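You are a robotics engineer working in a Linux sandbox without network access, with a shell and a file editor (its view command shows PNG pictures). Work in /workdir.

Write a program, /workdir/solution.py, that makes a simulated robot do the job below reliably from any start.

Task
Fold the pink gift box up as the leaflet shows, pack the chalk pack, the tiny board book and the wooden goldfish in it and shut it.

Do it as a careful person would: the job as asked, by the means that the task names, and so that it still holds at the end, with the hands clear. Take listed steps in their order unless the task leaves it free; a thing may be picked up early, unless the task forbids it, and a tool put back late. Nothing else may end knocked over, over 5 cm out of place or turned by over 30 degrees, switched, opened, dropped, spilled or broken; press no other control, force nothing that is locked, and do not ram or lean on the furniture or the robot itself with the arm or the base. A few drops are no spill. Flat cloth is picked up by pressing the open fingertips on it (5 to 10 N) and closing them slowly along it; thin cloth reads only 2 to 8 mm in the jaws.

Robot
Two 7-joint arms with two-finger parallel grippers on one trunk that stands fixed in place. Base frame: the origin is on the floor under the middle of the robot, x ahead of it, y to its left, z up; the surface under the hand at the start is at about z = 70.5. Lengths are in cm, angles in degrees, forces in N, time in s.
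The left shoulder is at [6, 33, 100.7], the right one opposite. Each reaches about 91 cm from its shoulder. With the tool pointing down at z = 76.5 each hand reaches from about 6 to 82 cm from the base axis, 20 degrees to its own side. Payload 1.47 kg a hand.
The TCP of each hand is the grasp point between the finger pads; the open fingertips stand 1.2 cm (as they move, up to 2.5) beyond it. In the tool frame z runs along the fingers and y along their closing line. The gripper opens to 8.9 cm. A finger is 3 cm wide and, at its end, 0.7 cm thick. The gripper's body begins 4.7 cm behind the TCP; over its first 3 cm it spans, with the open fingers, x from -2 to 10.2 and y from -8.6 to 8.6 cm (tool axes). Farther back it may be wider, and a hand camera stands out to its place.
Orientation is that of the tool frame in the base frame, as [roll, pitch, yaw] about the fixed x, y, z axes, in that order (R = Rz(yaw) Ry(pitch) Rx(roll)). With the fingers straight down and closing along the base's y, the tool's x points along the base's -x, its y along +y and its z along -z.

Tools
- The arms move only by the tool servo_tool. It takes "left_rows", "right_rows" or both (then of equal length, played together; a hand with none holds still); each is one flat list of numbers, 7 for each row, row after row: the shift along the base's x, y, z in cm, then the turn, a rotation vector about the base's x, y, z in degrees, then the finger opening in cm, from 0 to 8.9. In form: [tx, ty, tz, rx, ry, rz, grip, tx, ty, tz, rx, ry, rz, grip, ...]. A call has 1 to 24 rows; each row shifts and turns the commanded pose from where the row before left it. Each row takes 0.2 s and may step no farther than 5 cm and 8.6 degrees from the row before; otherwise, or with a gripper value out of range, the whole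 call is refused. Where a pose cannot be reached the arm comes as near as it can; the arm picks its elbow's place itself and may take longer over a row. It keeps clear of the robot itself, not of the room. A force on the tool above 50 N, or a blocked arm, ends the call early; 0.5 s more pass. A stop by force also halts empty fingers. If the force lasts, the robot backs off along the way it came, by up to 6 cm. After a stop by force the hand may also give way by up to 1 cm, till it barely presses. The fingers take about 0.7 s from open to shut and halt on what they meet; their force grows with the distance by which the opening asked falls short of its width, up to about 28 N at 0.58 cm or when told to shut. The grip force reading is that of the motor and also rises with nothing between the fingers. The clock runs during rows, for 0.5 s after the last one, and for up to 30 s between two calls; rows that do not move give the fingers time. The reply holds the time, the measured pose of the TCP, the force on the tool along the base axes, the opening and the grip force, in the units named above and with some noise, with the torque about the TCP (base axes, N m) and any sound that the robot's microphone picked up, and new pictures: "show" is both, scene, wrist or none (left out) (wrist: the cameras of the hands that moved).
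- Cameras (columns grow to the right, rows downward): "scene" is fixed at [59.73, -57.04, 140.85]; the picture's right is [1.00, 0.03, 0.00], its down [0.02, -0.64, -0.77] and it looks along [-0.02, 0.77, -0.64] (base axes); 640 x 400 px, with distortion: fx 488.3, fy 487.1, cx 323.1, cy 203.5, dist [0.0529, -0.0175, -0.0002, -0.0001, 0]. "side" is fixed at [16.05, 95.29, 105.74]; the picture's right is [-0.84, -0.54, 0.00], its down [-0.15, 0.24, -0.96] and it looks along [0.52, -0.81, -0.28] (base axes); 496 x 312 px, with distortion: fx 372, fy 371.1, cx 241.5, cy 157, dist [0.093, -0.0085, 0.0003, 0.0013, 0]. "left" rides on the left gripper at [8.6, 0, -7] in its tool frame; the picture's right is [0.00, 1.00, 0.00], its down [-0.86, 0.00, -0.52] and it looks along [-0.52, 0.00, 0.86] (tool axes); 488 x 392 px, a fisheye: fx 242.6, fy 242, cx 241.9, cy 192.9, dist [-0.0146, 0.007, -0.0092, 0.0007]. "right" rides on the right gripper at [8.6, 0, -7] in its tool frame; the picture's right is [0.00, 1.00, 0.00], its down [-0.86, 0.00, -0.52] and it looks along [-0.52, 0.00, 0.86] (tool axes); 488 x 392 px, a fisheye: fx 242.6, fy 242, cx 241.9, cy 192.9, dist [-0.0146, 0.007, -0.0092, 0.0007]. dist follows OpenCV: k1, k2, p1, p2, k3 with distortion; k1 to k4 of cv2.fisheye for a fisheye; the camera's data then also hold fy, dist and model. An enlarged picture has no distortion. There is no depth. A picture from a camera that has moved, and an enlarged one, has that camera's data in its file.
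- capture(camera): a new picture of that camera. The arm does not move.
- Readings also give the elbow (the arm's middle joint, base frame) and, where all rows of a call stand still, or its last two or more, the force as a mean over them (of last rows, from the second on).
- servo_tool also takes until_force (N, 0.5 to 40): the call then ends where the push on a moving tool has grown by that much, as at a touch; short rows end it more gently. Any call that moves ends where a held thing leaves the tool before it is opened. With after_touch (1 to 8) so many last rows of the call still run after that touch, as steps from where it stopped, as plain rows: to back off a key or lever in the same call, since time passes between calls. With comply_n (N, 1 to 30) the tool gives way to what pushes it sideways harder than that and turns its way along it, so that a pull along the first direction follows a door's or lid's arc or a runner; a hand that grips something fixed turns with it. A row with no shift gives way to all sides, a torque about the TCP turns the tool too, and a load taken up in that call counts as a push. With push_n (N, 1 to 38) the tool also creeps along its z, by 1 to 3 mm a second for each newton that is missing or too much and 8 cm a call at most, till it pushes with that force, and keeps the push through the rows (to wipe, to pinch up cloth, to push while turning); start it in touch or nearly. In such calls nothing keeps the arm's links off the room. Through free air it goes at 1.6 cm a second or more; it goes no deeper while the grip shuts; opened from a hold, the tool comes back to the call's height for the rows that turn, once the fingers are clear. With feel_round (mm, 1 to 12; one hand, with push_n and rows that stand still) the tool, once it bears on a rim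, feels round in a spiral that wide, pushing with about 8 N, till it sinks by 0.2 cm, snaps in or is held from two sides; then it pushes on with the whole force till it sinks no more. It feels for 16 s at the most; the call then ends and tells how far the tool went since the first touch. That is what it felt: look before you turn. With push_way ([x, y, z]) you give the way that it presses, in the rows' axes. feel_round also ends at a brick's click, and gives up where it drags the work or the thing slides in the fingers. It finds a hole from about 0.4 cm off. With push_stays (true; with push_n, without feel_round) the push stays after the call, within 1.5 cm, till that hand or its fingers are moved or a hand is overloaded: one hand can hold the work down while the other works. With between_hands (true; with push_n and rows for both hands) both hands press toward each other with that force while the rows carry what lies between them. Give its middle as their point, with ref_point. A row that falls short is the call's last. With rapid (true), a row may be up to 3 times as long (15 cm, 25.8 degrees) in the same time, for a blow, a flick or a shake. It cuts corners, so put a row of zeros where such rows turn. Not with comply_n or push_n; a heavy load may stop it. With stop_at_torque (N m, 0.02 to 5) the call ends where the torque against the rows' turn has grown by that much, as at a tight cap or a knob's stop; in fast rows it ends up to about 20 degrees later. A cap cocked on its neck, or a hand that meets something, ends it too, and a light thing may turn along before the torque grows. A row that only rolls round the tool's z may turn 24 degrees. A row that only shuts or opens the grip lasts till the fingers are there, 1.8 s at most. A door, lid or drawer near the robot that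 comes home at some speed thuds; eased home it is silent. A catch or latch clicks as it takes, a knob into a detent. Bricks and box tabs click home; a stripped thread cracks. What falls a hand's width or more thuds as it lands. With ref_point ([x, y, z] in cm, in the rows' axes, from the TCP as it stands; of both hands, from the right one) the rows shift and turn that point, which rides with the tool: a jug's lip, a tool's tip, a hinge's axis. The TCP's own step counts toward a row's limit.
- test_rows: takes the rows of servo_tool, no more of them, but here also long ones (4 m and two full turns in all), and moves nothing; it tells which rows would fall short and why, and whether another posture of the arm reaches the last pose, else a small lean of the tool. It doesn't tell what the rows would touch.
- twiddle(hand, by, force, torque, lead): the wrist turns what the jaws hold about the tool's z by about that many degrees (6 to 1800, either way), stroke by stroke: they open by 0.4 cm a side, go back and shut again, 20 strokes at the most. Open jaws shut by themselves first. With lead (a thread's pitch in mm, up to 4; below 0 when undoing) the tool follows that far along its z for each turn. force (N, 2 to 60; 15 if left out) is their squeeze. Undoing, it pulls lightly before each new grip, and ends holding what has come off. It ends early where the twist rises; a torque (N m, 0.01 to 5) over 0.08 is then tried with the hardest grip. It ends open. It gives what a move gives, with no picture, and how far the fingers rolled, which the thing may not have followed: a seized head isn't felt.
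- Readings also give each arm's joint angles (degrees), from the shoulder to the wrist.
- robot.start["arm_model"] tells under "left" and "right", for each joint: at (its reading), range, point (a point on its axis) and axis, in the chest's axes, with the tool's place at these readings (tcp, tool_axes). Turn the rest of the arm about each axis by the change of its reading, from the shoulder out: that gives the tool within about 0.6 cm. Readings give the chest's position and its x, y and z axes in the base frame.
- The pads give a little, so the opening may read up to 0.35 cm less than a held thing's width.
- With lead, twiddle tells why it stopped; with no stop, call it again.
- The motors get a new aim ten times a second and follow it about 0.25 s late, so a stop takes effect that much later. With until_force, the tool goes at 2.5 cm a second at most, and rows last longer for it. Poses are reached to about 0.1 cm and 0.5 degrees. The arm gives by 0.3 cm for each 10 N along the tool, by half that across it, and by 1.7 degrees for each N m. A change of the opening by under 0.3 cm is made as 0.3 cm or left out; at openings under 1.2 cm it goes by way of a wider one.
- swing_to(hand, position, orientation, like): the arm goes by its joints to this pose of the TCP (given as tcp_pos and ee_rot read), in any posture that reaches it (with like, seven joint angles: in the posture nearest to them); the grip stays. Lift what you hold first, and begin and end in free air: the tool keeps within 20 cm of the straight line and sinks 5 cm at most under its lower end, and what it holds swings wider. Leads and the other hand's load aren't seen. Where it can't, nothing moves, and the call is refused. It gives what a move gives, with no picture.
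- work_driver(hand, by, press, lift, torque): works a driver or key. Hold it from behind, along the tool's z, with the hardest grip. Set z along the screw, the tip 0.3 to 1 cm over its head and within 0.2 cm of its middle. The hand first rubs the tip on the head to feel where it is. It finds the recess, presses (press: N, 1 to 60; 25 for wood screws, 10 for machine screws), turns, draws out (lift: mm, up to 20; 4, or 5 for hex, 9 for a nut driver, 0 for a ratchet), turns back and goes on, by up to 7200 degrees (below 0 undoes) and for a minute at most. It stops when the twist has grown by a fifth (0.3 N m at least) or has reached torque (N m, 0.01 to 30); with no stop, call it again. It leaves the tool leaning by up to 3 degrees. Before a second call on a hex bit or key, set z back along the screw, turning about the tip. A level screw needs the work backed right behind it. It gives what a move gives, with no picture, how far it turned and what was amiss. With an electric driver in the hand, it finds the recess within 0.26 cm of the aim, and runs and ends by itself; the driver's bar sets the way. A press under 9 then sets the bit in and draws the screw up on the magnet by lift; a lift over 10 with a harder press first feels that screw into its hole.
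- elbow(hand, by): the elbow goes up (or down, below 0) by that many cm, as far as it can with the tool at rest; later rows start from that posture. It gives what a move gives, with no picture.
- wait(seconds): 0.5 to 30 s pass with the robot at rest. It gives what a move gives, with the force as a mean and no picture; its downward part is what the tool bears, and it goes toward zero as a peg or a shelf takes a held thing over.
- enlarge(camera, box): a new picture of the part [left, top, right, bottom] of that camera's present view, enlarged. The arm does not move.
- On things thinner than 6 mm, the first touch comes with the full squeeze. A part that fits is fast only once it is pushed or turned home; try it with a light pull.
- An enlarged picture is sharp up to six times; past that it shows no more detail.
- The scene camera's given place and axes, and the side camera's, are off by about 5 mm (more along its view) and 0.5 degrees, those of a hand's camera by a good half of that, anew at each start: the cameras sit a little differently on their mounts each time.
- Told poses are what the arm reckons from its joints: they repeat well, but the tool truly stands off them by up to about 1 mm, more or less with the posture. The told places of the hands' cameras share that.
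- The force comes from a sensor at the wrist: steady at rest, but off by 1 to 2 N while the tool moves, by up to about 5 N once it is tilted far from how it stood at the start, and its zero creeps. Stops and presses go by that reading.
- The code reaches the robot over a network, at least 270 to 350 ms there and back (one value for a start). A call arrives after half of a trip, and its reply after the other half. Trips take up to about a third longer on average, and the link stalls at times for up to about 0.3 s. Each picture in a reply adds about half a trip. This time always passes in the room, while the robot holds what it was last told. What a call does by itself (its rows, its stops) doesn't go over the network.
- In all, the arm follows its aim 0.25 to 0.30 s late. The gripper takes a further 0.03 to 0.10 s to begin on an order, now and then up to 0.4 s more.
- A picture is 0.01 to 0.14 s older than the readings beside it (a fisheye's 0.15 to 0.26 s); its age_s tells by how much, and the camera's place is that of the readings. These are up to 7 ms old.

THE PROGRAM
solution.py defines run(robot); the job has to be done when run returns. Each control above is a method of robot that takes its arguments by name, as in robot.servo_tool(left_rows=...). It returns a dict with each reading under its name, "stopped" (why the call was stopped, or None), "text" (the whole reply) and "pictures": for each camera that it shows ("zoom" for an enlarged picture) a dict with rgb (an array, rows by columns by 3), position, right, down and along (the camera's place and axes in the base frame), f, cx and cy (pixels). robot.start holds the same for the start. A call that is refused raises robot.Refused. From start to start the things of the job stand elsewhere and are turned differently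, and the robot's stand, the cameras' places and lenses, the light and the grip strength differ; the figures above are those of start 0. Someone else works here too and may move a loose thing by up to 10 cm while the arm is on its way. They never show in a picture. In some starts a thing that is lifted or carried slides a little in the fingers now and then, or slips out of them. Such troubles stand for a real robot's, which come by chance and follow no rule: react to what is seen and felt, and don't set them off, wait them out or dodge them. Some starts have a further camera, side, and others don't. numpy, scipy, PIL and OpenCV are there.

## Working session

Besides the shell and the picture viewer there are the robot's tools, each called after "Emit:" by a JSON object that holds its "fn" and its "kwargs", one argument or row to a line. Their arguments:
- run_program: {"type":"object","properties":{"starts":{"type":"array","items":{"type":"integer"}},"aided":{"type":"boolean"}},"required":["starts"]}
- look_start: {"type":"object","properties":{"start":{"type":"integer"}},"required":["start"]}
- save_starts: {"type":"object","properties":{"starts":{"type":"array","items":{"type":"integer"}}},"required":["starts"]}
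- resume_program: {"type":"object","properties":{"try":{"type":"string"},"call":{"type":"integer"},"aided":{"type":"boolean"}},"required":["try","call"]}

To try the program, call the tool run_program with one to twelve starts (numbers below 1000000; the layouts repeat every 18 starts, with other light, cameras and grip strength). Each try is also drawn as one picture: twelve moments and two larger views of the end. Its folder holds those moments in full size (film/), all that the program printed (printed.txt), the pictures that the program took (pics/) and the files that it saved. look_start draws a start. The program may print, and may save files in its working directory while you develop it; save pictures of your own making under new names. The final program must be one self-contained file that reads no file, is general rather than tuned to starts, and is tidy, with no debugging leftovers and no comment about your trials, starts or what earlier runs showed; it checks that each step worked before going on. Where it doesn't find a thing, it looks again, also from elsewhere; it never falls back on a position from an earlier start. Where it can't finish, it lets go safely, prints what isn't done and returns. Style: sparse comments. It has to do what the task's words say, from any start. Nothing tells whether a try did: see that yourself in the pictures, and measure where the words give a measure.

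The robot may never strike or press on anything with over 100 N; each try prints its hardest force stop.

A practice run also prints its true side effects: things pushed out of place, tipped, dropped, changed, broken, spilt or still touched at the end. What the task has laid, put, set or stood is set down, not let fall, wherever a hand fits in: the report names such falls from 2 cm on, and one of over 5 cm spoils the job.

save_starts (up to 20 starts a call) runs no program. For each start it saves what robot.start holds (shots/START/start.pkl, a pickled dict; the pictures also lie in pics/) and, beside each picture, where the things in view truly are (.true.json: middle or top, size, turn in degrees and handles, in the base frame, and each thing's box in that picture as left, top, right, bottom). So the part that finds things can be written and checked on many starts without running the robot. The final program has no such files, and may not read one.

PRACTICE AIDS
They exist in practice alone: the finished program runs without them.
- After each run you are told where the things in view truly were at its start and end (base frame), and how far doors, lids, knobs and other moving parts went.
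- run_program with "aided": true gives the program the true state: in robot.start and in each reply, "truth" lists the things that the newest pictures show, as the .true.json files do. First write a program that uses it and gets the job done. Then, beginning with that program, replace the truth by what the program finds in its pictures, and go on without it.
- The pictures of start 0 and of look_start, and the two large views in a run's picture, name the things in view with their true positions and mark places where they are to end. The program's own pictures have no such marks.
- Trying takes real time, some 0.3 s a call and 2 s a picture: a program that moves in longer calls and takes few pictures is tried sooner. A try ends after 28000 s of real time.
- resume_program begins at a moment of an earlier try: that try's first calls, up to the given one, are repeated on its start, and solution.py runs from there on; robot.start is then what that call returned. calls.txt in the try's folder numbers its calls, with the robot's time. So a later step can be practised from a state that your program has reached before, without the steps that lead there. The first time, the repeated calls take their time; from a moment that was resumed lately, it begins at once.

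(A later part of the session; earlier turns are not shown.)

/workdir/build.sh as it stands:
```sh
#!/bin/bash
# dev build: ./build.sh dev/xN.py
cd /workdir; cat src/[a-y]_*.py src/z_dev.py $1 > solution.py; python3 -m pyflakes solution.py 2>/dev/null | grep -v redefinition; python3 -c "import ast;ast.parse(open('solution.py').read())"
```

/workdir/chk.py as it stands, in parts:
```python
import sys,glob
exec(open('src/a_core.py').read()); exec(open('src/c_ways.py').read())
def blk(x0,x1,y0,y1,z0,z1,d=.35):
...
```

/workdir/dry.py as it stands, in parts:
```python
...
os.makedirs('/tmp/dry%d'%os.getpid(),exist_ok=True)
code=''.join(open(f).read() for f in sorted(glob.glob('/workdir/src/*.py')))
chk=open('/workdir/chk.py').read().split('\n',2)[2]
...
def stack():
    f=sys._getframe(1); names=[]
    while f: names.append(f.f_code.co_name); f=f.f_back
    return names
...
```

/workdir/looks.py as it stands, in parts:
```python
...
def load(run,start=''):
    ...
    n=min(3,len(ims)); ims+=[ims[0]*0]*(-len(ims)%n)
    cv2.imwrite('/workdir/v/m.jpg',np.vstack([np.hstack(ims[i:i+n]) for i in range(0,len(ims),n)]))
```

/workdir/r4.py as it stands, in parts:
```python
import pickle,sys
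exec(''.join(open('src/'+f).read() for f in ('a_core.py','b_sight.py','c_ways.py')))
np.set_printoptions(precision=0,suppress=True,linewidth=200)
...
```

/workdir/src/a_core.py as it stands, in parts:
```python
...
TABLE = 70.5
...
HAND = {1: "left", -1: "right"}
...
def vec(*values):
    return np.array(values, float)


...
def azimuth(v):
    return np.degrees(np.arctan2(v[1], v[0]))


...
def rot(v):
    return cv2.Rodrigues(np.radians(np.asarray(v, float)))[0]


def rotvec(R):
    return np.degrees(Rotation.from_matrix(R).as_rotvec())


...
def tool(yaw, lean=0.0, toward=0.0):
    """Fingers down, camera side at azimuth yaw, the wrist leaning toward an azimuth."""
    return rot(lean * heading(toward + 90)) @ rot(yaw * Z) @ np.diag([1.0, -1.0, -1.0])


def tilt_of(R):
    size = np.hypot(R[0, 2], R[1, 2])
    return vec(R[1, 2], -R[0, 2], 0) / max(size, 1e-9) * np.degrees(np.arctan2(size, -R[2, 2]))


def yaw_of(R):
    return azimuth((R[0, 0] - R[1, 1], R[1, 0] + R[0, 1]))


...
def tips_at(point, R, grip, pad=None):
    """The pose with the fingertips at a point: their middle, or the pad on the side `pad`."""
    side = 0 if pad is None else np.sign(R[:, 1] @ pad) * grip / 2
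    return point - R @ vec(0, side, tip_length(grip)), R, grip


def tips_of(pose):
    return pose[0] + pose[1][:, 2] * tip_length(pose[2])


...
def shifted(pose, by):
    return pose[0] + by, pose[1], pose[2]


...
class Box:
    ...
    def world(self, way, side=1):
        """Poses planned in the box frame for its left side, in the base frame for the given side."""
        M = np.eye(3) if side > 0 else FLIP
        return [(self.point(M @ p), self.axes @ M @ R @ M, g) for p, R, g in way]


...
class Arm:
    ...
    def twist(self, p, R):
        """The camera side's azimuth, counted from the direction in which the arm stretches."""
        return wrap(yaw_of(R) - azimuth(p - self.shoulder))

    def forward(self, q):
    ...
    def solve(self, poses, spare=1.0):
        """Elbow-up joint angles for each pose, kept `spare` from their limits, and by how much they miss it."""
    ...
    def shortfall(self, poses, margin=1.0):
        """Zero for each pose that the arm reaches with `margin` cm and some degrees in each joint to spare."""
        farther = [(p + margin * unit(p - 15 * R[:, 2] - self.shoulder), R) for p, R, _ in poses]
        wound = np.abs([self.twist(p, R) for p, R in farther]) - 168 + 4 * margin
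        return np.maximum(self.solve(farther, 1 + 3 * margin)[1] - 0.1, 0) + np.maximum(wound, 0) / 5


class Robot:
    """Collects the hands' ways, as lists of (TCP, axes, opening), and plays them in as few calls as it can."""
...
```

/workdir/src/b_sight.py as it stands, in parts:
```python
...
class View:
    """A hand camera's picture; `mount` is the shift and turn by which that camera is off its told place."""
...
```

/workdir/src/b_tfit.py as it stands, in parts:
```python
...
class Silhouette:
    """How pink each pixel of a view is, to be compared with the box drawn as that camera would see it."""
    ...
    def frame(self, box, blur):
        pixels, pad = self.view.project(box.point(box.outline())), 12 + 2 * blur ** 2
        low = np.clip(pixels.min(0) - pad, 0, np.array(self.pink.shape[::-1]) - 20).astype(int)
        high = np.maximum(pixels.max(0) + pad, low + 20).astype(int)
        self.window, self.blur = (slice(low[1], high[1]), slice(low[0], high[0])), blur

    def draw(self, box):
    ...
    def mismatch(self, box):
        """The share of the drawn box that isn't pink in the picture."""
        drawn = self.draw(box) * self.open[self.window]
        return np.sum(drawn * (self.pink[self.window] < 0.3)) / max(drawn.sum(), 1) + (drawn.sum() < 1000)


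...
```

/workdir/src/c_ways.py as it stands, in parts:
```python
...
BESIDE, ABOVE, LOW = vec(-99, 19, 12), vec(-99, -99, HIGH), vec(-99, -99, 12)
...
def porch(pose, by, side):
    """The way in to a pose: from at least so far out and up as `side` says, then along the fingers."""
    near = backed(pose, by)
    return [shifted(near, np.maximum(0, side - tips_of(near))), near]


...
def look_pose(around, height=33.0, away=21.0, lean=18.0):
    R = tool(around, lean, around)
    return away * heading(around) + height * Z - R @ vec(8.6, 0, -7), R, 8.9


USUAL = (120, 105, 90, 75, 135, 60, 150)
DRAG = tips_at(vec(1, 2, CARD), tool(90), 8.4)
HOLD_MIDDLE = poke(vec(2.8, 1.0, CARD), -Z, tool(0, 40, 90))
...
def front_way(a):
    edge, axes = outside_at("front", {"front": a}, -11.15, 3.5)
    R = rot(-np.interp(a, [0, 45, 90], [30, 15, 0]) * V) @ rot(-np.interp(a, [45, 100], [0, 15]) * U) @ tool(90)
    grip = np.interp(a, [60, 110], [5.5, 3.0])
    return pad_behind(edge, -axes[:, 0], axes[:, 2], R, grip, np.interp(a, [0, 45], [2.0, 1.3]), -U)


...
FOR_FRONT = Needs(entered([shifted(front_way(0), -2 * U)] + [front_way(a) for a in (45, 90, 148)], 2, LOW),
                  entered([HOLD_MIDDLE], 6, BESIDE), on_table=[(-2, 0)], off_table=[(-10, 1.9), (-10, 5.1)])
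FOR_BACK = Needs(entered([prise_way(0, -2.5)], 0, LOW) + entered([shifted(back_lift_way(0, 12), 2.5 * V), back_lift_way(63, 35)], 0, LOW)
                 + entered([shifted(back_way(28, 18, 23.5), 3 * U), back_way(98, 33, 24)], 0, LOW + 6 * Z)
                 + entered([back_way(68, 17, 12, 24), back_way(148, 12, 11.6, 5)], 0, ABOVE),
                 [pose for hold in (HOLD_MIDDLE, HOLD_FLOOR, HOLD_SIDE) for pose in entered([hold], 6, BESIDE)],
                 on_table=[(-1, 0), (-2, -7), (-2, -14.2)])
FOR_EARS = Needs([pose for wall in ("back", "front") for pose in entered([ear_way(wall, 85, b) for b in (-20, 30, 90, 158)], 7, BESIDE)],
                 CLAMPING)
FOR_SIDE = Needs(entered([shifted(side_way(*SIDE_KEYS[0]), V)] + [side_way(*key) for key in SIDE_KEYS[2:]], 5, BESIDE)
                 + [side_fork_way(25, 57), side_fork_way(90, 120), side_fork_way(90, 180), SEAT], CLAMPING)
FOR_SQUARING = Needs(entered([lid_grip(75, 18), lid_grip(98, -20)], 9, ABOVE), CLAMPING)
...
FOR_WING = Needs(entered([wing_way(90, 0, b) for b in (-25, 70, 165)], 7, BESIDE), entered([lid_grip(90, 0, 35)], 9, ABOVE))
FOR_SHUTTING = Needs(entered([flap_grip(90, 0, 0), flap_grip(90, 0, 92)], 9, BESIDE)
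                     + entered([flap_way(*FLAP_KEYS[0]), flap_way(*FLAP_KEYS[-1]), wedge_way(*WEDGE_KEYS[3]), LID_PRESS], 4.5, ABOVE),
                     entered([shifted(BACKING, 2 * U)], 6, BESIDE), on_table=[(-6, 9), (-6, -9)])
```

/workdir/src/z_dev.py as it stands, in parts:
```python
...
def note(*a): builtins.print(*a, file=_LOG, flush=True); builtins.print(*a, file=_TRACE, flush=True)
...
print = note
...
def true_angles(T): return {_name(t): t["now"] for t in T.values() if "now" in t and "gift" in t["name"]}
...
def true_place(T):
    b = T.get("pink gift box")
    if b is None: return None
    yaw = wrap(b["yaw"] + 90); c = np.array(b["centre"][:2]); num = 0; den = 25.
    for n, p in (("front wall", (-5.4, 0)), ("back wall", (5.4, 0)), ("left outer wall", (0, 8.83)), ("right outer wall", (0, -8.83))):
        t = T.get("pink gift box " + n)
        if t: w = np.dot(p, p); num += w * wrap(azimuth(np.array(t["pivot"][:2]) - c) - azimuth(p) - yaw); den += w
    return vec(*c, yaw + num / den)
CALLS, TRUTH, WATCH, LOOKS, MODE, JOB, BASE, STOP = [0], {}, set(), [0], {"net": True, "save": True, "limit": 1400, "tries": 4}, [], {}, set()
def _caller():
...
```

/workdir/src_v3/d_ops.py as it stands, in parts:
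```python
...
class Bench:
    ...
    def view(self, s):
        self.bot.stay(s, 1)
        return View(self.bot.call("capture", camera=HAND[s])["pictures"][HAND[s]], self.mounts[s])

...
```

```bash
cd /workdir && cat > vlib.py <<'EOF'
from looks import *
import time,builtins
exec(''.join(open('/workdir/src/'+f).read() for f in ('a_core.py','b_sight.py','b_tfit.py','c_ways.py','d_ops.py')))
np.set_printoptions(precision=2,suppress=True,linewidth=200)
z=open('/workdir/src/z_dev.py').read(); exec(z[z.index('NAMES ='):z.index('CALLS, TRUTH')])
def views(L): return [View(p,L['mounts'][h],o) for p,h,o in L['views']]
def true_box(L):
    tp=true_place(L['truth']); return Box(*(L['result'][0] if tp is None else tp),L['result'][1]|true_angles(L['truth']))
def res(s,box,tag=''):
    s.frame(box,1); d=cv2.GaussianBlur(s.draw(box),(0,0),1.); e=(d-s.pink[s.window])*s.open[s.window]; rgb=s.view.picture['rgb'][s.window][...,::-1]
    im=rgb.mean(-1,keepdims=True)*.9*(.5+.5*s.open[s.window][...,None])+np.dstack([np.maximum(-e,0)*500,0*e,np.maximum(e,0)*500])
    return cv2.putText(cv2.resize(np.clip(np.vstack([rgb*1.4,im]),0,255).astype(np.uint8),None,fx=1.4,fy=1.4),tag,(2,14),0,.5,(0,255,255),1)
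def sheet(ims,n=4):
    H=max(i.shape[0] for i in ims); W=max(i.shape[1] for i in ims); ims=[np.pad(i,((0,H-i.shape[0]),(0,W-i.shape[1]),(0,0))) for i in ims]; ims+=[ims[0]*0]*(-len(ims)%n)
    cv2.imwrite('/workdir/v/m.jpg',np.vstack([np.hstack(ims[i:i+n]) for i in range(0,len(ims),n)]))
EOF
cat > vres.py <<'EOF'
from vlib import *
Ls=load(sys.argv[1],sys.argv[2]); ims=[]
for i in map(int,sys.argv[3:]):
    for v in views(Ls[i]):
        s=Silhouette(v); b=true_box(Ls[i]); s.frame(b,1); ims.append(res(s,b,'%d %.3f'%(i,s.mismatch(b))))
sheet(ims,min(5,len(ims)))
EOF
python3 vres.py 059 3 26 27 31 36 41 43 49 50
```

```text
(no output)
```

View /workdir/v/m.jpg

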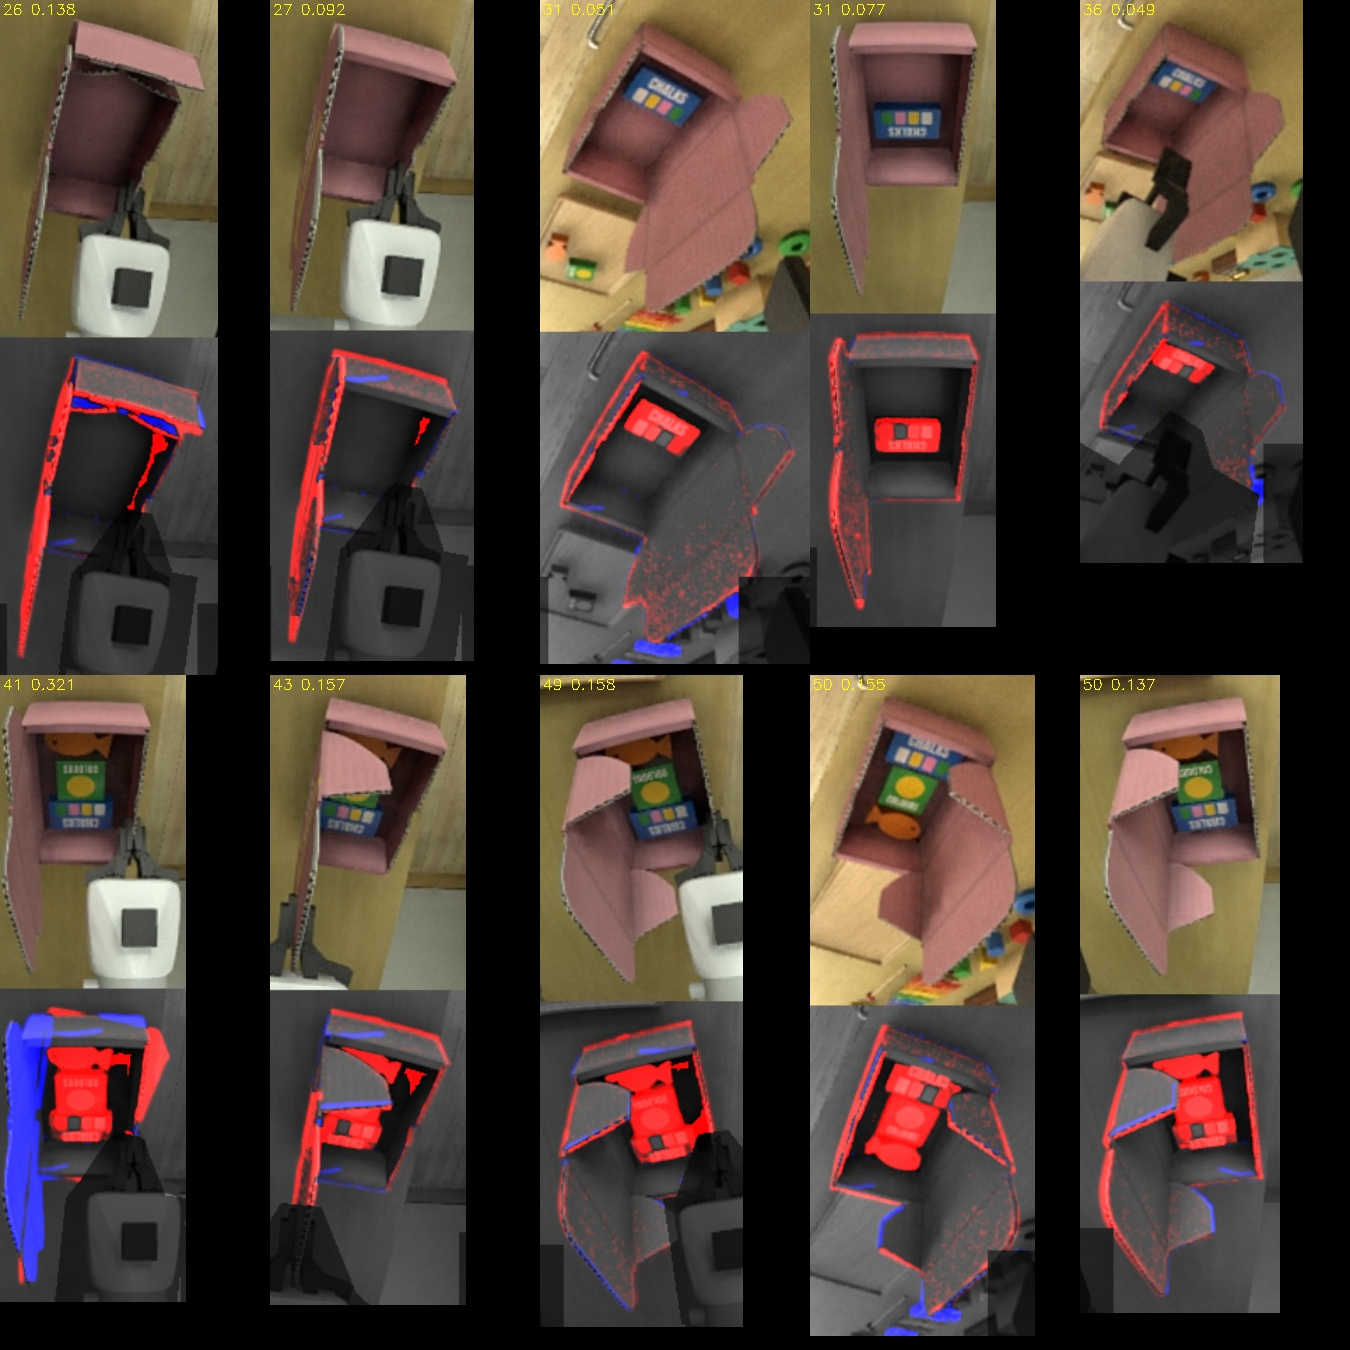

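```bash
cd /workdir && sed -n 1,22p runs/059_start7/trace.txt | cut -c1-200; sed -n '/look 3 /,/retreat/p' runs/059_start16/trace.txt | head -8| cut -c1-220; cat > aa.py <<'EOF'
import pickle,glob
exec(''.join(open('/workdir/src/'+f).read() for f in ('a_core.py','b_sight.py','b_tfit.py','c_ways.py','d_ops.py')))
np.set_printoptions(precision=1,suppress=True,linewidth=200)
st=pickle.load(open('shots/0/start.pkl','rb')); arms={s:Arm(st,h) for s,h in HAND.items()}
def chain(s,pose):
    q,m=arms[s].solve([pose]); x,R,P,A=arms[s].forward(q); return np.r_[P[0,[0,3,5]],x,x+R[0]@vec(8.6,0,-7)],q[0]
def gaps(a,b):
    A,qa=chain(1,a); B,qb=chain(-1,b); segs=[(0,1),(1,2),(2,3),(4,4)]; f=np.linspace(0,1,15)[:,None]
    D=np.array([[np.linalg.norm((A[i]+(A[j]-A[i])*f)[:,None]-(B[k]+(B[l]-B[k])*f),axis=2).min() for k,l in segs] for i,j in segs])
    return D
if __name__=='__main__':
    print(arms[1].points, arms[1].tcp, arms[1].limits.T)
    b=Box(44.1,30,7.6); print('16', gaps(b.world([HOLD_MIDDLE],1)[0],b.world([shifted(front_way(0),-2*U)],-1)[0]))
    for a in (0,45,90,148):
        b=Box(44.3,25.5,1); print('058',a, gaps(b.world([HOLD_MIDDLE],1)[0],b.world([front_way(a)],-1)[0]).min(1))
    b=Box(59.5,21.7,-38.4)
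    for ar in USUAL: print(ar,[gaps(b.world([DRAG],1)[0],b.world([look_pose(ar,33,aw)],-1)[0]).ravel().round().astype(int) for aw in (21,31)])
EOF
python3 aa.py
```

```text
   swing 3 survey:969
     3 t12 survey:969 L0 [-14.36   9.47  35.72] F[0 0 0] w8.87 R0 [ 15.16 -28.39  35.8 ] F[0 0 0] w8.87   
     4 t13 survey:969 R2 [ 15.18 -28.4   35.77] F[0 0 0] w8.87   
     5 t16 survey/views:945 L11 [ 2.12 12.06 17.88] F[0 0 0] w8.87 R11 [ 7.88 -9.38 17.82] F[ 0  0 -1] w8.87   
     6 t22 survey/views:945 L24 [-5.1   8.89 27.88] F[0 0 0] w8.87 R24 [ -0.37 -10.82  26.43] F[0 0 0] w8.87   
     7 t26 survey/views:945 L16 [-5.11  8.9  27.88] F[0 0 0] w8.87 R16 [-12.88 -12.9   27.86] F[0 0 0] w8.87   
calibrate 0.003 [ 59.49  21.74 -38.47] err [-0.01  0.04  0.04] [0.28 0.27 0.68 0.55 0.23 0.05] [-0.01 -0.19  0.35 -0.12  0.54  0.02] 2.7s []
survey edge 41.0 tray [ 56.75 -21.5   90.     0.51] things cm2 575.75
  toy chalk pack n 2 None ([61.4, -17.4, 71.9], 87)
  toy wooden goldfish n 2 None ([52.5, -17.3, 71.9], 100)
  toy tiny board book n 2 None ([57.1, -28.3, 71.9], 104)
  toy chalk pack n 2 [ 61.4  -17.23  86.99   7.62   4.17] ([61.4, -17.4, 71.9], 87)
  toy wooden goldfish n 2 [ 52.5  -16.88  90.     6.75   3.5 ] ([52.5, -17.3, 71.9], 100)
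  toy tiny board book n 2 None ([57.1, -28.3, 71.9], 104)
# fold the front wall 0 n 8 t 26.1
  plan FOR_FRONT 1 [48.5 22.  -6. ] lack [0.] [0.] 0.4s
     9 t32 fold_front/bring/drag/hold_down/enter:931 R1 [-14.34 -14.36  27.82] F[0 0 0] w8.87   
     10 t34 fold_front/bring/drag/hold_down:1032 L10 [0.96 2.05 4.69] F[0 0 0] w8.28   
     11 t37 fold_front/bring/drag/hold_down:1032 L5 [1.02 2.04 0.55] F[0 0 0] w8.28 {'until_force': 8}  
     12 t40 fold_front/bring/drag/hold_down:1034 L10 [1.16 2.02 0.19] F[-2 -2 10] w8.64 {'push_n': 12}  
     13 t41 fold_front/bring/drag/hold_down:1037 L4 [1.16 2.02 0.19] F[-2 -2 12] w8.64 {'push_n': 12}  
     14 t42 fold_front/bring/drag/hold_down/now_holding/look/views:945 L0 [1.16 2.02 0.19] F[-2 -2 12] w8.64 R2 [-14.34 -14.37  27.82] F[0 0 0] w8.87   
 look 3 n 29 [44.1 30.   7.6] d [ 0. -0. -0.]  err [ 0.08 -0.03  0.11]  0.1s
   ! 30 fold_front:1197 ['right hand out of reach, approached as far as the arm can: row 7 (row 7: the arm would meet the other arm; short by 1.9 cm and 2.0']
     30 t77 fold_front:1197 L0 [2.8  0.93 0.53] F[-4  0 22] w0.00 R24 [-10.57  -3.53  13.84] F[1 1 0] w5.52   
fold the front wall: the right hand can't reach
   ! 31 retreat:1098 ['right hand out of reach, approached as far as the arm can: row 1 (row 1: the arm would meet the other arm; short by 2.0 cm and 0.0']
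[[  6.   33.  100.7]
 [  6.   33.  100.7]
 [ -2.1  27.7 128.3]
 [  2.9  28.1 129.9]
 [ 37.5  33.2 127.4]
 [ 37.5  33.2 127.4]
 [ 45.   34.6 117.7]] [ 45.   34.6 102.7] [[-175. -116. -175.   -3. -175.  -95. -175.]
 [ 175.  118.  175.  181.  175.  178.  175.]]
16 [[42.1 24.6 24.6 38. ]
 [48.5 31.4 29.5 34. ]
 [63.6 32.2 15.  23.1]
 [75.3 42.3 25.5 32.1]]
058 0 [26.3 28.5 13.2 23.7]
058 45 [28.1 24.3 11.9 21.5]
058 90 [34.  23.8  9.7 18.5]
058 148 [36.9 24.8  7.9 16.5]
120 [array([49, 23, 22, 25, 49, 20,  7, 13, 63, 33,  8, 19, 83, 55, 29, 39]), array([56, 24, 23, 24, 56, 24, 14, 20, 71, 39, 17, 28, 89, 61, 37, 48])]
105 [array([51, 27, 26, 30, 51, 24,  9, 17, 65, 33, 10, 20, 84, 55, 29, 40]), array([59, 30, 28, 31, 59, 29, 17, 25, 73, 41, 19, 29, 90, 62, 37, 48])]
90 [array([52, 30, 30, 34, 52, 27, 11, 20, 65, 34, 11, 21, 85, 55, 29, 40]), array([60, 35, 33, 38, 60, 33, 20, 29, 73, 42, 20, 31, 90, 62, 37, 48])]
75 [array([52, 33, 33, 39, 52, 29, 12, 23, 64, 34, 12, 23, 83, 55, 29, 40]), array([59, 39, 38, 44, 59, 36, 22, 32, 72, 42, 22, 32, 90, 61, 37, 48])]
135 [array([46, 19, 18, 22, 46, 17,  5,  9, 59, 32,  7, 17, 79, 54, 29, 39]), array([51, 18, 16, 18, 51, 18, 10, 15, 67, 38, 16, 27, 87, 60, 36, 47])]
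60 [array([50, 37, 36, 43, 50, 31, 14, 24, 61, 35, 14, 24, 80, 54, 29, 39]), array([56, 43, 42, 49, 56, 39, 23, 34, 69, 42, 23, 34, 87, 60, 36, 47])]
150 [array([41, 15, 15, 20, 42, 13,  2,  6, 53, 31,  6, 17, 73, 53, 28, 37]), array([44, 10, 10, 14, 44, 10,  6, 12, 60, 36, 15, 26, 80, 59, 35, 45])]
```

```bash
cd /workdir && ls runs/059_start16/film runs/059_start16/pics | tr '\n' ' '; python3 -c "
import cv2,glob,numpy as np
f=sorted(glob.glob('runs/059_start16/film/*'))
ims=[cv2.imread(x) for x in f[3:9]]; print([i.shape for i in ims])
ims=[cv2.resize(i,(640,400)) for i in ims]
cv2.imwrite('v/m.jpg',np.vstack([np.hstack(ims[:2]),np.hstack(ims[2:4]),np.hstack(ims[4:6])]))"
```

```text
runs/059_start16/film: 00_0s.png 01_21s.png 02_38s.png 03_54s.png 04_70s.png 05_87s.png 06_98s.png 07_114s.png 08_130s.png 09_148s.png 10_173s.png 11_190s.png  runs/059_start16/pics: 000_left.json 000_left.png 000_right.json 000_right.png 000_scene.json 000_scene.png 000_side.json 000_side.png 003_left.json 003_left.png 003_right.json 003_right.png 009_left.json 009_left.png 009_right.json 009_right.png 013_left.json 013_left.png 013_right.json 013_right.png 015_scene.json 015_scene.png 023_right.json 023_right.png 024_scene.json 024_scene.png 029_left.json 029_left.png 029_right.json 029_right.png 030_scene.json 030_scene.png 037_right.json 037_right.png 038_scene.json 038_scene.png 046_left.json 046_left.png 046_right.json 046_right.png 047_scene.json 047_scene.png 054_right.json 054_right.png 055_scene.json 055_scene.png 062_left.json 062_left.png 062_right.json 062_right.png 064_scene.json 064_scene.png 071_right.json 071_right.png 072_scene.json 072_scene.png 079_left.json 079_left.png 079_right.json 079_right.png 080_scene.json 080_scene.png 086_right.json 086_right.png 087_scene.json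 087_scene.png 094_left.json 094_left.png 094_right.json 094_right.png 095_scene.json 095_scene.png [(400, 640, 3), (400, 640, 3), (400, 640, 3), (400, 640, 3), (400, 640, 3), (400, 640, 3)]
```

View /workdir/v/m.jpg

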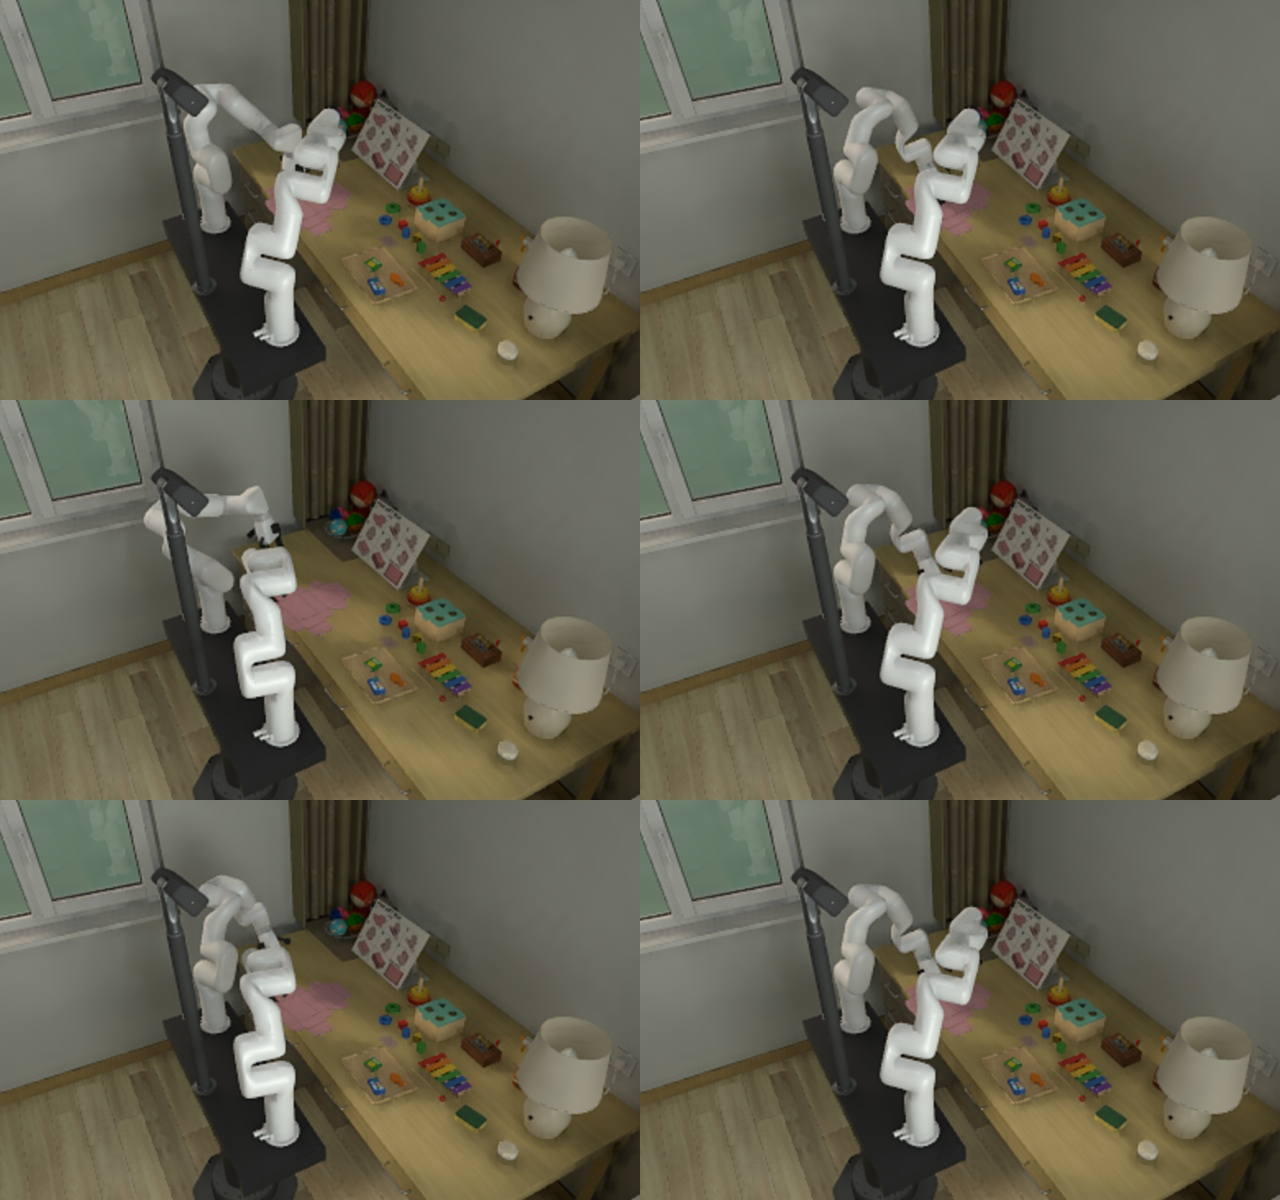

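```bash
cd /workdir && cat > dev/p1.py <<'EOF'
def run(robot):
    bot = Robot(robot); rng = np.random.default_rng(1); out = []
    def path(s, a, b, n):
        arm = bot.arms[s]; ends = (a, b); (p, q), (t0, t1) = map(tips_of, ends), (tilt_of(e[1]) for e in ends); w0, w1 = (arm.twist(tips_of(e), e[1]) for e in ends); way = []
        c = vec(*min(p, q, key=lambda x: x[2])[:2], max(p[2], q[2]))
        for f in np.arange(1, n + 1) / n:
            x = (1 - f) ** 2 * p + 2 * f * (1 - f) * c + f ** 2 * q
            way.append(tips_at(x, rot(t0 + (t1 - t0) * f) @ tool(azimuth(x - arm.shoulder) + w0 + (w1 - w0) * f), 8.9))
        return way
    needs = [FOR_FRONT, FOR_FRONT, FOR_BACK, FOR_EARS, FOR_SIDE, FOR_SQUARING, FOR_WING, FOR_SHUTTING]
    while len(out) < 420:
        box = Box(rng.uniform(40, 60), rng.uniform(8, 42), rng.uniform(-35, 35)); s = rng.choice([1, -1]); N = needs[rng.integers(len(needs))]
        hold = N.other[3 * rng.integers(len(N.other) // 3) + 2]; work = N.work[rng.integers(len(N.work))]
        if rng.random() < .55:
            work = look_pose(rng.choice([90, 105, 120, 135, 150, 165]), 33, rng.choice([15, 21, 31]))
            if rng.random() < .3: hold = DRAG
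        H, W = box.world([hold], -s)[0], box.world([work], s)[0]
        if bot.arms[-s].shortfall([H]).max() > 0 or bot.arms[s].shortfall([W]).max() > 0: continue
        safe = (vec(48, 55 if s > 0 else -15, 102), tool(90 * s), 8.9)
        ways = {-s: path(-s, bot.sent[-s], H, 9), s: path(s, bot.sent[s], safe, 9) + path(s, safe, W, 15)}; ways[-s] += ways[-s][-1:] * 15
        rows = {HAND[h] + "_rows": np.ravel([[*(b[0] - a[0]), *rotvec(b[1] @ a[1].T), b[2]] for a, b in zip([bot.sent[h]] + w, w)]).round(4).tolist() for h, w in ways.items()}
        try: r = robot.test_rows(**rows)
        except robot.Refused as e: note("refused", e); out.append(None); continue
        if len(out) < 12 and "other arm" in r["text"]: note(r["text"][:900])
        out.append((s, ways, r["text"]))
    pickle.dump(out, open("probe.pkl", "wb")); note(sum("other arm" in o[2] for o in out if o))
EOF
./build.sh dev/p1.py
```

```text
(no output)
```

Emit:
{"fn": "run_program", "kwargs": {
  "starts": [2]
}}

```text
start 2: the program ran to its end; ended at 136 s after 420 calls; force stops 0; side effects: none; picture: runs/060_start2/film.png
truly, at the start (base frame, cm): pink gift box middle [50.4, 26.2, 70.6], turned -85.0 degrees; chalk pack middle [53.6, -12.2, 71.9], turned -98.0 degrees; pink gift box inside top [50.8, 26.3, 70.8], turned -85.0 degrees; tiny board book middle [48.6, -22.7, 71.9], turned -81.0 degrees; wooden goldfish middle [44.8, -11.4, 71.9], turned -85.0 degrees; pink gift box right outer wall middle [51.3, 14.5, 70.6], turned to -0.0 degrees (shut 90.0, open 0.0); pink gift box front wall middle [42.1, 25.6, 70.6], turned to 0.0 degrees (shut 90.0, open 0.0); pink gift box right front ear middle [43.1, 14.7, 70.6], turned to -0.0 degrees (shut 90.0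, open 0.0); pink gift box right wall top middle [51.6, 11.3, 70.6], turned to 0.0 degrees (shut 90.0, open 0.0); pink gift box back wall middle [58.7, 26.9, 70.6], turned to -0.0 degrees (shut 90.0, open 0.0); pink gift box right back ear middle [59.4, 16.0, 70.6], turned to 0.0 degrees (shut 90.0, open 0.0); pink gift box right inner wall middle [51.8, 8.1, 70.6], turned to 0.0 degrees (shut 90.0, open 0.0); wooden play tray middle [48.8, -18.2, 71.2], turned -93.0 degrees; pink gift box left outer wall middle [49.4, 37.9, 70.6], turned to -0.0 degrees (shut 90.0, open 0.0); pink gift box left front ear middle [41.4, 36.4, 70.6], turned to -0.0 degrees (shut 90.0, open 0.0); pink gift box left back ear middle [57.6, 37.7, 70.6], turned to 0.0 degrees (shut 90.0, open 0.0)
truly, at the end (base frame, cm): pink gift box middle [50.4, 26.2, 70.6], turned -85.0 degrees; chalk pack middle [53.6, -12.2, 71.9], turned -98.0 degrees; pink gift box inside top [50.8, 26.3, 70.8], turned -85.0 degrees; tiny board book middle [48.6, -22.7, 71.9], turned -81.0 degrees; wooden goldfish middle [44.8, -11.4, 71.9], turned -85.0 degrees; pink gift box right outer wall middle [51.3, 14.5, 70.6], turned to -0.0 degrees (shut 90.0, open 0.0); pink gift box front wall middle [42.1, 25.6, 70.6], turned to 0.0 degrees (shut 90.0, open 0.0); pink gift box right front ear middle [43.1, 14.7, 70.6], turned to -0.0 degrees (shut 90.0, open 0.0); pink gift box right wall top middle [51.6, 11.3, 70.6], turned to 0.0 degrees (shut 90.0, open 0.0); pink gift box back wall middle [58.7, 26.9, 70.6], turned to -0.0 degrees (shut 90.0, open 0.0); pink gift box right back ear middle [59.4, 16.0, 70.6], turned to 0.0 degrees (shut 90.0, open 0.0); pink gift box right inner wall middle [51.8, 8.1, 70.6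], turned to 0.0 degrees (shut 90.0, open 0.0); wooden play tray middle [48.8, -18.2, 71.2], turned -93.0 degrees; pink gift box left outer wall middle [49.4, 37.9, 70.6], turned to -0.0 degrees (shut 90.0, open 0.0); pink gift box left front ear middle [41.4, 36.4, 70.6], turned to -0.0 degrees (shut 90.0, open 0.0); pink gift box left back ear middle [57.6, 37.7, 70.6], turned to 0.0 degrees (shut 90.0, open 0.0)
truly, parts that move: pink gift box right outer wall turns from 90 (shut) to 0 (open) degrees: -0 at the start, -0 to -0 on the way, -0 at the end; pink gift box front wall turns from 90 (shut) to 0 (open) degrees: 0 at the start, 0 to 0 on the way, 0 at the end; pink gift box right front ear turns from 90 (shut) to 0 (open) degrees: -0 at the start, -0 to -0 on the way, -0 at the end; pink gift box right wall top turns from 90 (shut) to 0 (open) degrees: 0 at the start, 0 to 0 on the way, 0 at the end; pink gift box back wall turns from 90 (shut) to 0 (open) degrees: -0 at the start, -0 to -0 on the way, -0 at the end; pink gift box right back ear turns from 90 (shut) to 0 (open) degrees: 0 at the start, 0 to 0 on the way, 0 at the end; pink gift box right inner wall turns from 90 (shut) to 0 (open) degrees: 0 at the start, 0 to 0 on the way, 0 at the end; pink gift box left outer wall turns from 90 (shut) to 0 (open) degrees: -0 at the start, -0 to -0 on the way, -0 at the end
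```

```bash
cd /workdir; ./lg | cut -c1-1000 | head -30
```

```text
== runs/060_start2
25
```

```bash
cd /workdir && cat > aa2.py <<'EOF'
from aa import *
out=[o for o in pickle.load(open('runs/060_start2/probe.pkl','rb')) if o]
k=0
for s,ways,text in out:
    if 'other arm' in text and k<4: print(text[:700].replace('\n',' | ')); k+=1
rows=[]
for s,ways,text in out:
    bad=[int(x) for x in re.findall(r'row (\d+)[^;\n]*other arm',text)]
    other=re.findall(r'row (\d+): (?!the arm would meet the other)',text)
    if bad:
        i=min(bad)-1; D=gaps(ways[1][i],ways[-1][i]); rows.append((1,i,D))
    else:
        D=np.min([gaps(ways[1][i],ways[-1][i]) for i in (19,21,23)],0); rows.append((0,23,D))
pickle.dump(rows,open('/tmp/rows.pkl','wb'))
for b,i,D in rows:
    if b: print(i,D.ravel().round().astype(int))
G=np.array([D.ravel() for b,i,D in rows if not b]); print('ok min',np.percentile(G,[0,1,3],axis=0).round().astype(int),sep='\n')
EOF
python3 aa2.py
```

```text
left hand would fall short: row 18, 19, 20, 21, 22, 23, 24 (row 18: the arm would meet the other arm; short by 0.8 cm and 5.0 degrees; another posture of the arm reaches the last pose)
right hand would fall short: row 16, 17, 18, 19, 20, 21, 22, 23, 24 (row 16: the arm would meet the other arm; short by 1.4 cm and 8.0 degrees; another posture of the arm reaches the last pose)
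right hand would fall short: row 16, 17, 18, 19, 20, 21, 22, 23, 24 (row 16: the arm would meet the other arm; short by 2.9 cm and 19.0 degrees; no clear posture reaches the last pose from here; it does with the tool turned by [-12.0, -8.0, -5.0] degrees about the base axes)
left hand would fall short: row 20, 21, 22, 23, 24 (row 20: the arm would meet the other arm; short by 0.5 cm and 7.0 degrees; another posture of the arm reaches the last pose)
17 [55 46 46 59 39 35 41 60 36 19 19 35 27 14 19 38]
15 [51 27 27 34 51 24 14 16 60 34 14 17 78 54 30 32]
15 [56 31 30 31 56 30 20 16 69 40 20 18 86 59 36 37]
19 [44 36 37 50 42 31 31 51 39  9  9 26 32 10 11 31]
16 [58 27 26 23 59 28 24 15 76 44 26 21 91 64 40 40]
15 [59 32 32 32 57 29 15 14 57 36 15 15 69 55 31 33]
19 [45 22 22 26 44 19  6  6 55 30  6 11 74 52 26 31]
21 [54 45 45 58 39 31 33 52 38 12 12 26 45 22 22 36]
20 [49 39 40 50 42 32 33 50 40 12 12 26 46 22 22 36]
5 [47 39 40 50 48 25 25 34 52 19 12 12 58 23 19 14]
23 [54 46 46 56 40 31 33 50 39 12 12 25 46 22 22 35]
22 [50 23 23 20 50 21 14 13 62 32 13 15 78 53 29 34]
18 [51 26 26 23 51 23 11  6 62 33 11 12 80 54 28 33]
16 [63 31 30 23 63 30 20 12 69 42 21 18 83 62 39 39]
20 [47 23 23 24 47 20  7  3 58 31  7 12 77 52 26 34]
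20 [49 29 29 25 49 25  8  7 60 31  8 13 78 52 26 33]
19 [52 29 28 36 52 25 12 22 61 34 12 22 79 53 28 38]
15 [55 29 28 29 56 28 20 15 70 40 20 18 90 62 38 38]
19 [52 46 48 59 38 30 32 51 37 11 11 26 30 10 12 31]
16 [51 25 25 29 51 23 14 12 62 35 14 14 80 55 31 33]
21 [53 48 49 60 40 31 33 51 38 12 12 26 44 21 21 36]
15 [59 27 26 27 59 26 21 13 71 40 22 17 81 60 36 37]
23 [47 37 38 50 44 32 32 51 42 11 11 26 47 21 21 35]
17 [58 29 29 28 58 27 18 11 68 37 18 13 78 58 33 35]
5 [47 37 37 48 48 25 25 33 53 20 13 10 60 25 21 14]
ok min
[[34 15 10  4 32 15  9  6 32 12  4  5 27 17 11  7]
 [42 19 17 12 38 20 10  8 38 16  7 13 34 22 14 20]
 [43 22 22 19 43 23 13 11 42 20  9 14 48 26 17 23]]
```

```bash
cd /workdir; cat > aa3.py <<'EOF'
from aa import *
def balls(s,poses):
    q,m=arms[s].solve(poses); x,R,P,A=arms[s].forward(q); sh,el,wr=P[:,0],P[:,3],P[:,5]
    return np.stack([(sh+el)/2,el,el+(wr-el)*.35,el+(wr-el)*.7,wr,P[:,6],x-9*R[:,:,2],x+R@vec(8.6,0,-7)],1)
RAD=np.array([8,8,9,9,8,6,4.5,6.])
def gap(a,b,full=False):
    D=np.linalg.norm(balls(1,[a])[0][:,None]-balls(-1,[b])[0],axis=2)-RAD-RAD[:,None]
    return (round(D.min(),1),tuple(int(x) for x in np.unravel_index(D.argmin(),D.shape))) if full else D.min()
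if __name__=='__main__':
    out=[o for o in pickle.load(open('runs/060_start2/probe.pkl','rb')) if o]; B=[];K=[]
    for s,ways,text in out:
        bad=[int(x) for x in re.findall(r'row (\d+): the arm would meet the other arm',text)]
        if bad: i=min(bad)-1; B.append(gap(ways[1][i],ways[-1][i],1))
        elif 'short' not in text: K.append(min(gap(ways[1][i],ways[-1][i],1) for i in (19,21,23)))
    print([(float(a),b) for a,b in sorted(B)]); print([(float(a),b) for a,b in sorted(K)[:40]],len(K))
    b=Box(44.1,30,7.6); far=porch(shifted(front_way(0),-2*U),2,LOW)[0]; print('16',gap(b.world([HOLD_MIDDLE],1)[0],b.world([far],-1)[0],1))
    b=Box(44.3,25.5,1); print('058',[gap(b.world([HOLD_MIDDLE],1)[0],b.world([p],-1)[0],1) for p in FOR_FRONT.work])
    b=Box(59.5,21.7,-38.4); print('7',[gap(b.world([DRAG],1)[0],b.world([look_pose(120,33,aw)],-1)[0],1) for aw in (21,31)])
    for name,N,s,pl in (('front',FOR_FRONT,1,(50.6,31.9,15.9)),('front',FOR_FRONT,1,(54.3,24.4,4.9)),('back',FOR_BACK,1,(43.8,36.3,12.1)),('ears',FOR_EARS,-1,(48.4,35.9,-5.9)),('ears',FOR_EARS,1,(48.6,35.7,16.7)),('sq',FOR_SQUARING,1,(48.6,35.7,16.7)),('side',FOR_SIDE,1,(48.6,35.7,16.7)),('side',FOR_SIDE,-1,(53.7,30.2,-11.5)),('wing',FOR_WING,-1,(53.7,18,-11.5)),('wing',FOR_WING,1,(53.7,16,6)),('shut',FOR_SHUTTING,-1,(50,20,12))):
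        b=Box(*pl); print(name,s,[float(min(gap(*[b.world([p],s)[0],b.world([h],-s)[0]][::s]) for h in N.other[2::3]).round()) for p in N.work])
EOF
python3 aa3.py
```

```text
[(-12.2, (3, 7)), (-9.4, (3, 7)), (-9.4, (3, 7)), (-8.4, (3, 7)), (-4.7, (7, 3)), (-4.0, (3, 7)), (-3.8, (7, 3)), (-3.0, (3, 7)), (-2.3, (3, 7)), (-2.2, (3, 7)), (-1.6, (3, 7)), (-0.8, (7, 3)), (-0.7, (3, 7)), (0.1, (3, 7)), (0.3, (3, 7)), (1.3, (3, 7)), (1.7, (7, 7)), (2.0, (3, 7)), (2.3, (7, 7)), (3.0, (3, 6)), (5.1, (6, 4)), (5.1, (6, 4)), (5.5, (6, 4)), (5.6, (6, 4)), (5.6, (6, 4))]
[(-8.5, (3, 7)), (-7.9, (0, 7)), (-7.4, (2, 7)), (-7.2, (3, 7)), (-7.0, (3, 7)), (-6.6, (3, 7)), (-5.6, (3, 7)), (-4.9, (2, 7)), (-4.7, (2, 5)), (-4.7, (7, 7)), (-4.5, (2, 7)), (-4.0, (3, 7)), (-3.8, (2, 5)), (-3.7, (3, 7)), (-3.4, (3, 7)), (-2.5, (1, 7)), (-2.4, (0, 7)), (-2.3, (3, 7)), (-2.2, (3, 7)), (-2.1, (3, 7)), (-1.6, (3, 7)), (-1.6, (7, 7)), (-1.4, (2, 7)), (-1.0, (3, 7)), (0.0, (0, 7)), (0.2, (2, 7)), (0.3, (2, 7)), (1.1, (3, 7)), (1.6, (0, 7)), (2.3, (0, 4)), (2.6, (2, 5)), (2.9, (7, 4)), (3.1, (2, 5)), (3.3, (7, 4)), (3.7, (4, 6)), (3.8, (0, 7)), (3.8, (3, 5)), (3.8, (7, 3)), (4.0, (4, 6)), (4.1, (3, 7))] 394
16 (np.float64(6.2), (0, 4))
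058 [(np.float64(6.4), (0, 4)), (np.float64(11.8), (0, 4)), (np.float64(12.6), (4, 5)), (np.float64(6.4), (4, 5)), (np.float64(6.9), (4, 5)), (np.float64(6.8), (6, 6))]
7 [(np.float64(-3.8), (3, 6)), (np.float64(-0.1), (2, 5))]
front 1 [13.0, 13.0, 13.0, 9.0, 8.0, 7.0]
front 1 [12.0, 13.0, 12.0, 8.0, 8.0, 7.0]
back 1 [17.0, 12.0, 12.0, 16.0, 13.0, 13.0, 9.0, 16.0, 11.0, 11.0, 6.0, 14.0, -1.0, -1.0, -4.0]
ears -1 [33.0, 30.0, 25.0, 24.0, 18.0, 14.0, 26.0, 25.0, 21.0, 21.0, 19.0, 15.0]
ears 1 [23.0, 22.0, 22.0, 24.0, 18.0, 14.0, 26.0, 25.0, 21.0, 21.0, 19.0, 15.0]
sq 1 [17.0, 15.0, 11.0, 12.0]
side 1 [26.0, 26.0, 25.0, 21.0, 14.0, 12.0, 11.0, 24.0, 7.0, 9.0, 10.0]
side -1 [29.0, 29.0, 26.0, 21.0, 14.0, 12.0, 11.0, 24.0, 10.0, 9.0, 8.0]
wing -1 [24.0, 22.0, 15.0, 15.0, 9.0]
wing 1 [24.0, 22.0, 15.0, 15.0, 9.0]
shut -1 [24.0, 19.0, 12.0, 10.0, 16.0, 15.0, 13.0, 11.0, 7.0, 9.0]
```

```bash
cd /workdir && cat > aa4.py <<'EOF'
from aa3 import *
out=[o for o in pickle.load(open('runs/060_start2/probe.pkl','rb')) if o]
for s,ways,text in out:
    bad=[int(x) for x in re.findall(r'row (\d+): the arm would meet the other arm',text)]
    if bad and gap(ways[1][min(bad)-1],ways[-1][min(bad)-1])>1:
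        i=min(bad)-1; print(s,i,gap(ways[1][i],ways[-1][i],1),[(tips_of(ways[h][-1])-TABLE*Z,round(yaw_of(ways[h][-1][1])),tilt_of(ways[h][-1][1])[:2]) for h in (1,-1)],text[:230].split('(')[1])
print([t[:200] for s,w,t in out if 'short' in t and 'other arm' not in t])
EOF
python3 aa4.py
```

```text
-1 15 (np.float64(2.0), (3, 7)) [(array([45.8, 21.6,  0.3]), 56, array([ 0., -0.])), (array([39.8, 21.9, 27.8]), 161, array([ -5.8, -17. ]))] row 16: the arm would meet the other arm; short by 1.4 cm and 8.0 degrees; another posture of the arm reaches the last pose)
-1 15 (np.float64(1.3), (3, 7)) [(array([49.9, 33.2,  0.3]), 110, array([ 0., -0.])), (array([41.3, 25. , 27.8]), -145, array([ 10.5, -14.7]))] row 16: the arm would meet the other arm; short by 2.9 cm and 19.0 degrees; no clear posture reaches the last pose from here; it does with the tool turned by [-1
1 21 (np.float64(5.6), (6, 4)) [(array([40.7, 13.4, 27.8]), 127, array([-14.3, -10.9])), (array([45. ,  8.5,  0.3]), -68, array([ 0., -0.]))] row 22: the arm would meet the other arm; short by 0.3 cm and 2.0 degrees; another posture of the arm reaches the last pose)
1 20 (np.float64(5.5), (6, 4)) [(array([40.7, 24. , 27.8]), 149, array([ -9.2, -15.5])), (array([45.3, 19.8,  0.3]), -91, array([ 0., -0.]))] row 21: the arm would meet the other arm; short by 0.4 cm and 2.0 degrees; another posture of the arm reaches the last pose)
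1 5 (np.float64(1.7), (7, 7)) [(array([59.7, 44.6, 14.9]), 91, array([-0.2, 12. ])), (array([48. , 36.9,  3.2]), -89, array([30. ,  0.5]))] row 6: the arm would meet the other arm; short by 1.8 cm and 12.0 degrees; another posture of the arm reaches the last pose)
right hand would fall short: row 6 
1 23 (np.float64(5.6), (6, 4)) [(array([42.4, 13.5, 27.8]), 118, array([-15.9,  -8.4])), (array([45.3,  7.7,  0.3]), -92, array([ 0., -0.]))] row 24: the arm would meet the other arm; short by 0.6 cm and 8.0 degrees; another posture of the arm reaches the last pose)
-1 19 (np.float64(3.0), (3, 6)) [(array([42.3, 29.4,  0.3]), 90, array([ 0., -0.])), (array([40.2, 23.3, 27.8]), -105, array([17.4, -4.6]))] row 20: the arm would meet the other arm; short by 0.5 cm and 1.0 degrees; another posture of the arm reaches the last pose)
1 21 (np.float64(5.1), (6, 4)) [(array([47.7, 14.7, 27.8]), 137, array([-12.4, -13.1])), (array([51.8,  9.8,  0.3]), -88, array([ 0., -0.]))] row 22: the arm would meet the other arm; short by 1.2 cm and 7.0 degrees; another posture of the arm reaches the last pose)
1 23 (np.float64(5.1), (6, 4)) [(array([39.5, 27.7, 27.8]), 132, array([-13.3, -12.1])), (array([44.2, 23.2,  0.3]), -63, array([ 0., -0.]))] row 24: the arm would meet the other arm; short by 0.5 cm and 7.0 degrees; another posture of the arm reaches the last pose)
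1 5 (np.float64(2.3), (7, 7)) [(array([56.5, 43.9, 14.9]), 91, array([ 0., -3.])), (array([44.7, 36.3,  3.2]), -89, array([30. ,  0.3]))] row 6: the arm would meet the other arm; short by 2.3 cm and 13.0 degrees; no clear posture reaches the last pose from here; it does with the tool turned by [0.0, -13.0, -8.0] degrees about the 
["left hand would fall short: row 24 (row 24: the arm would meet the robot's body; short by 0.4 cm and 6.0 degrees; no clear posture reaches the last pose from here; it does with the tool turned by [-14"]
```

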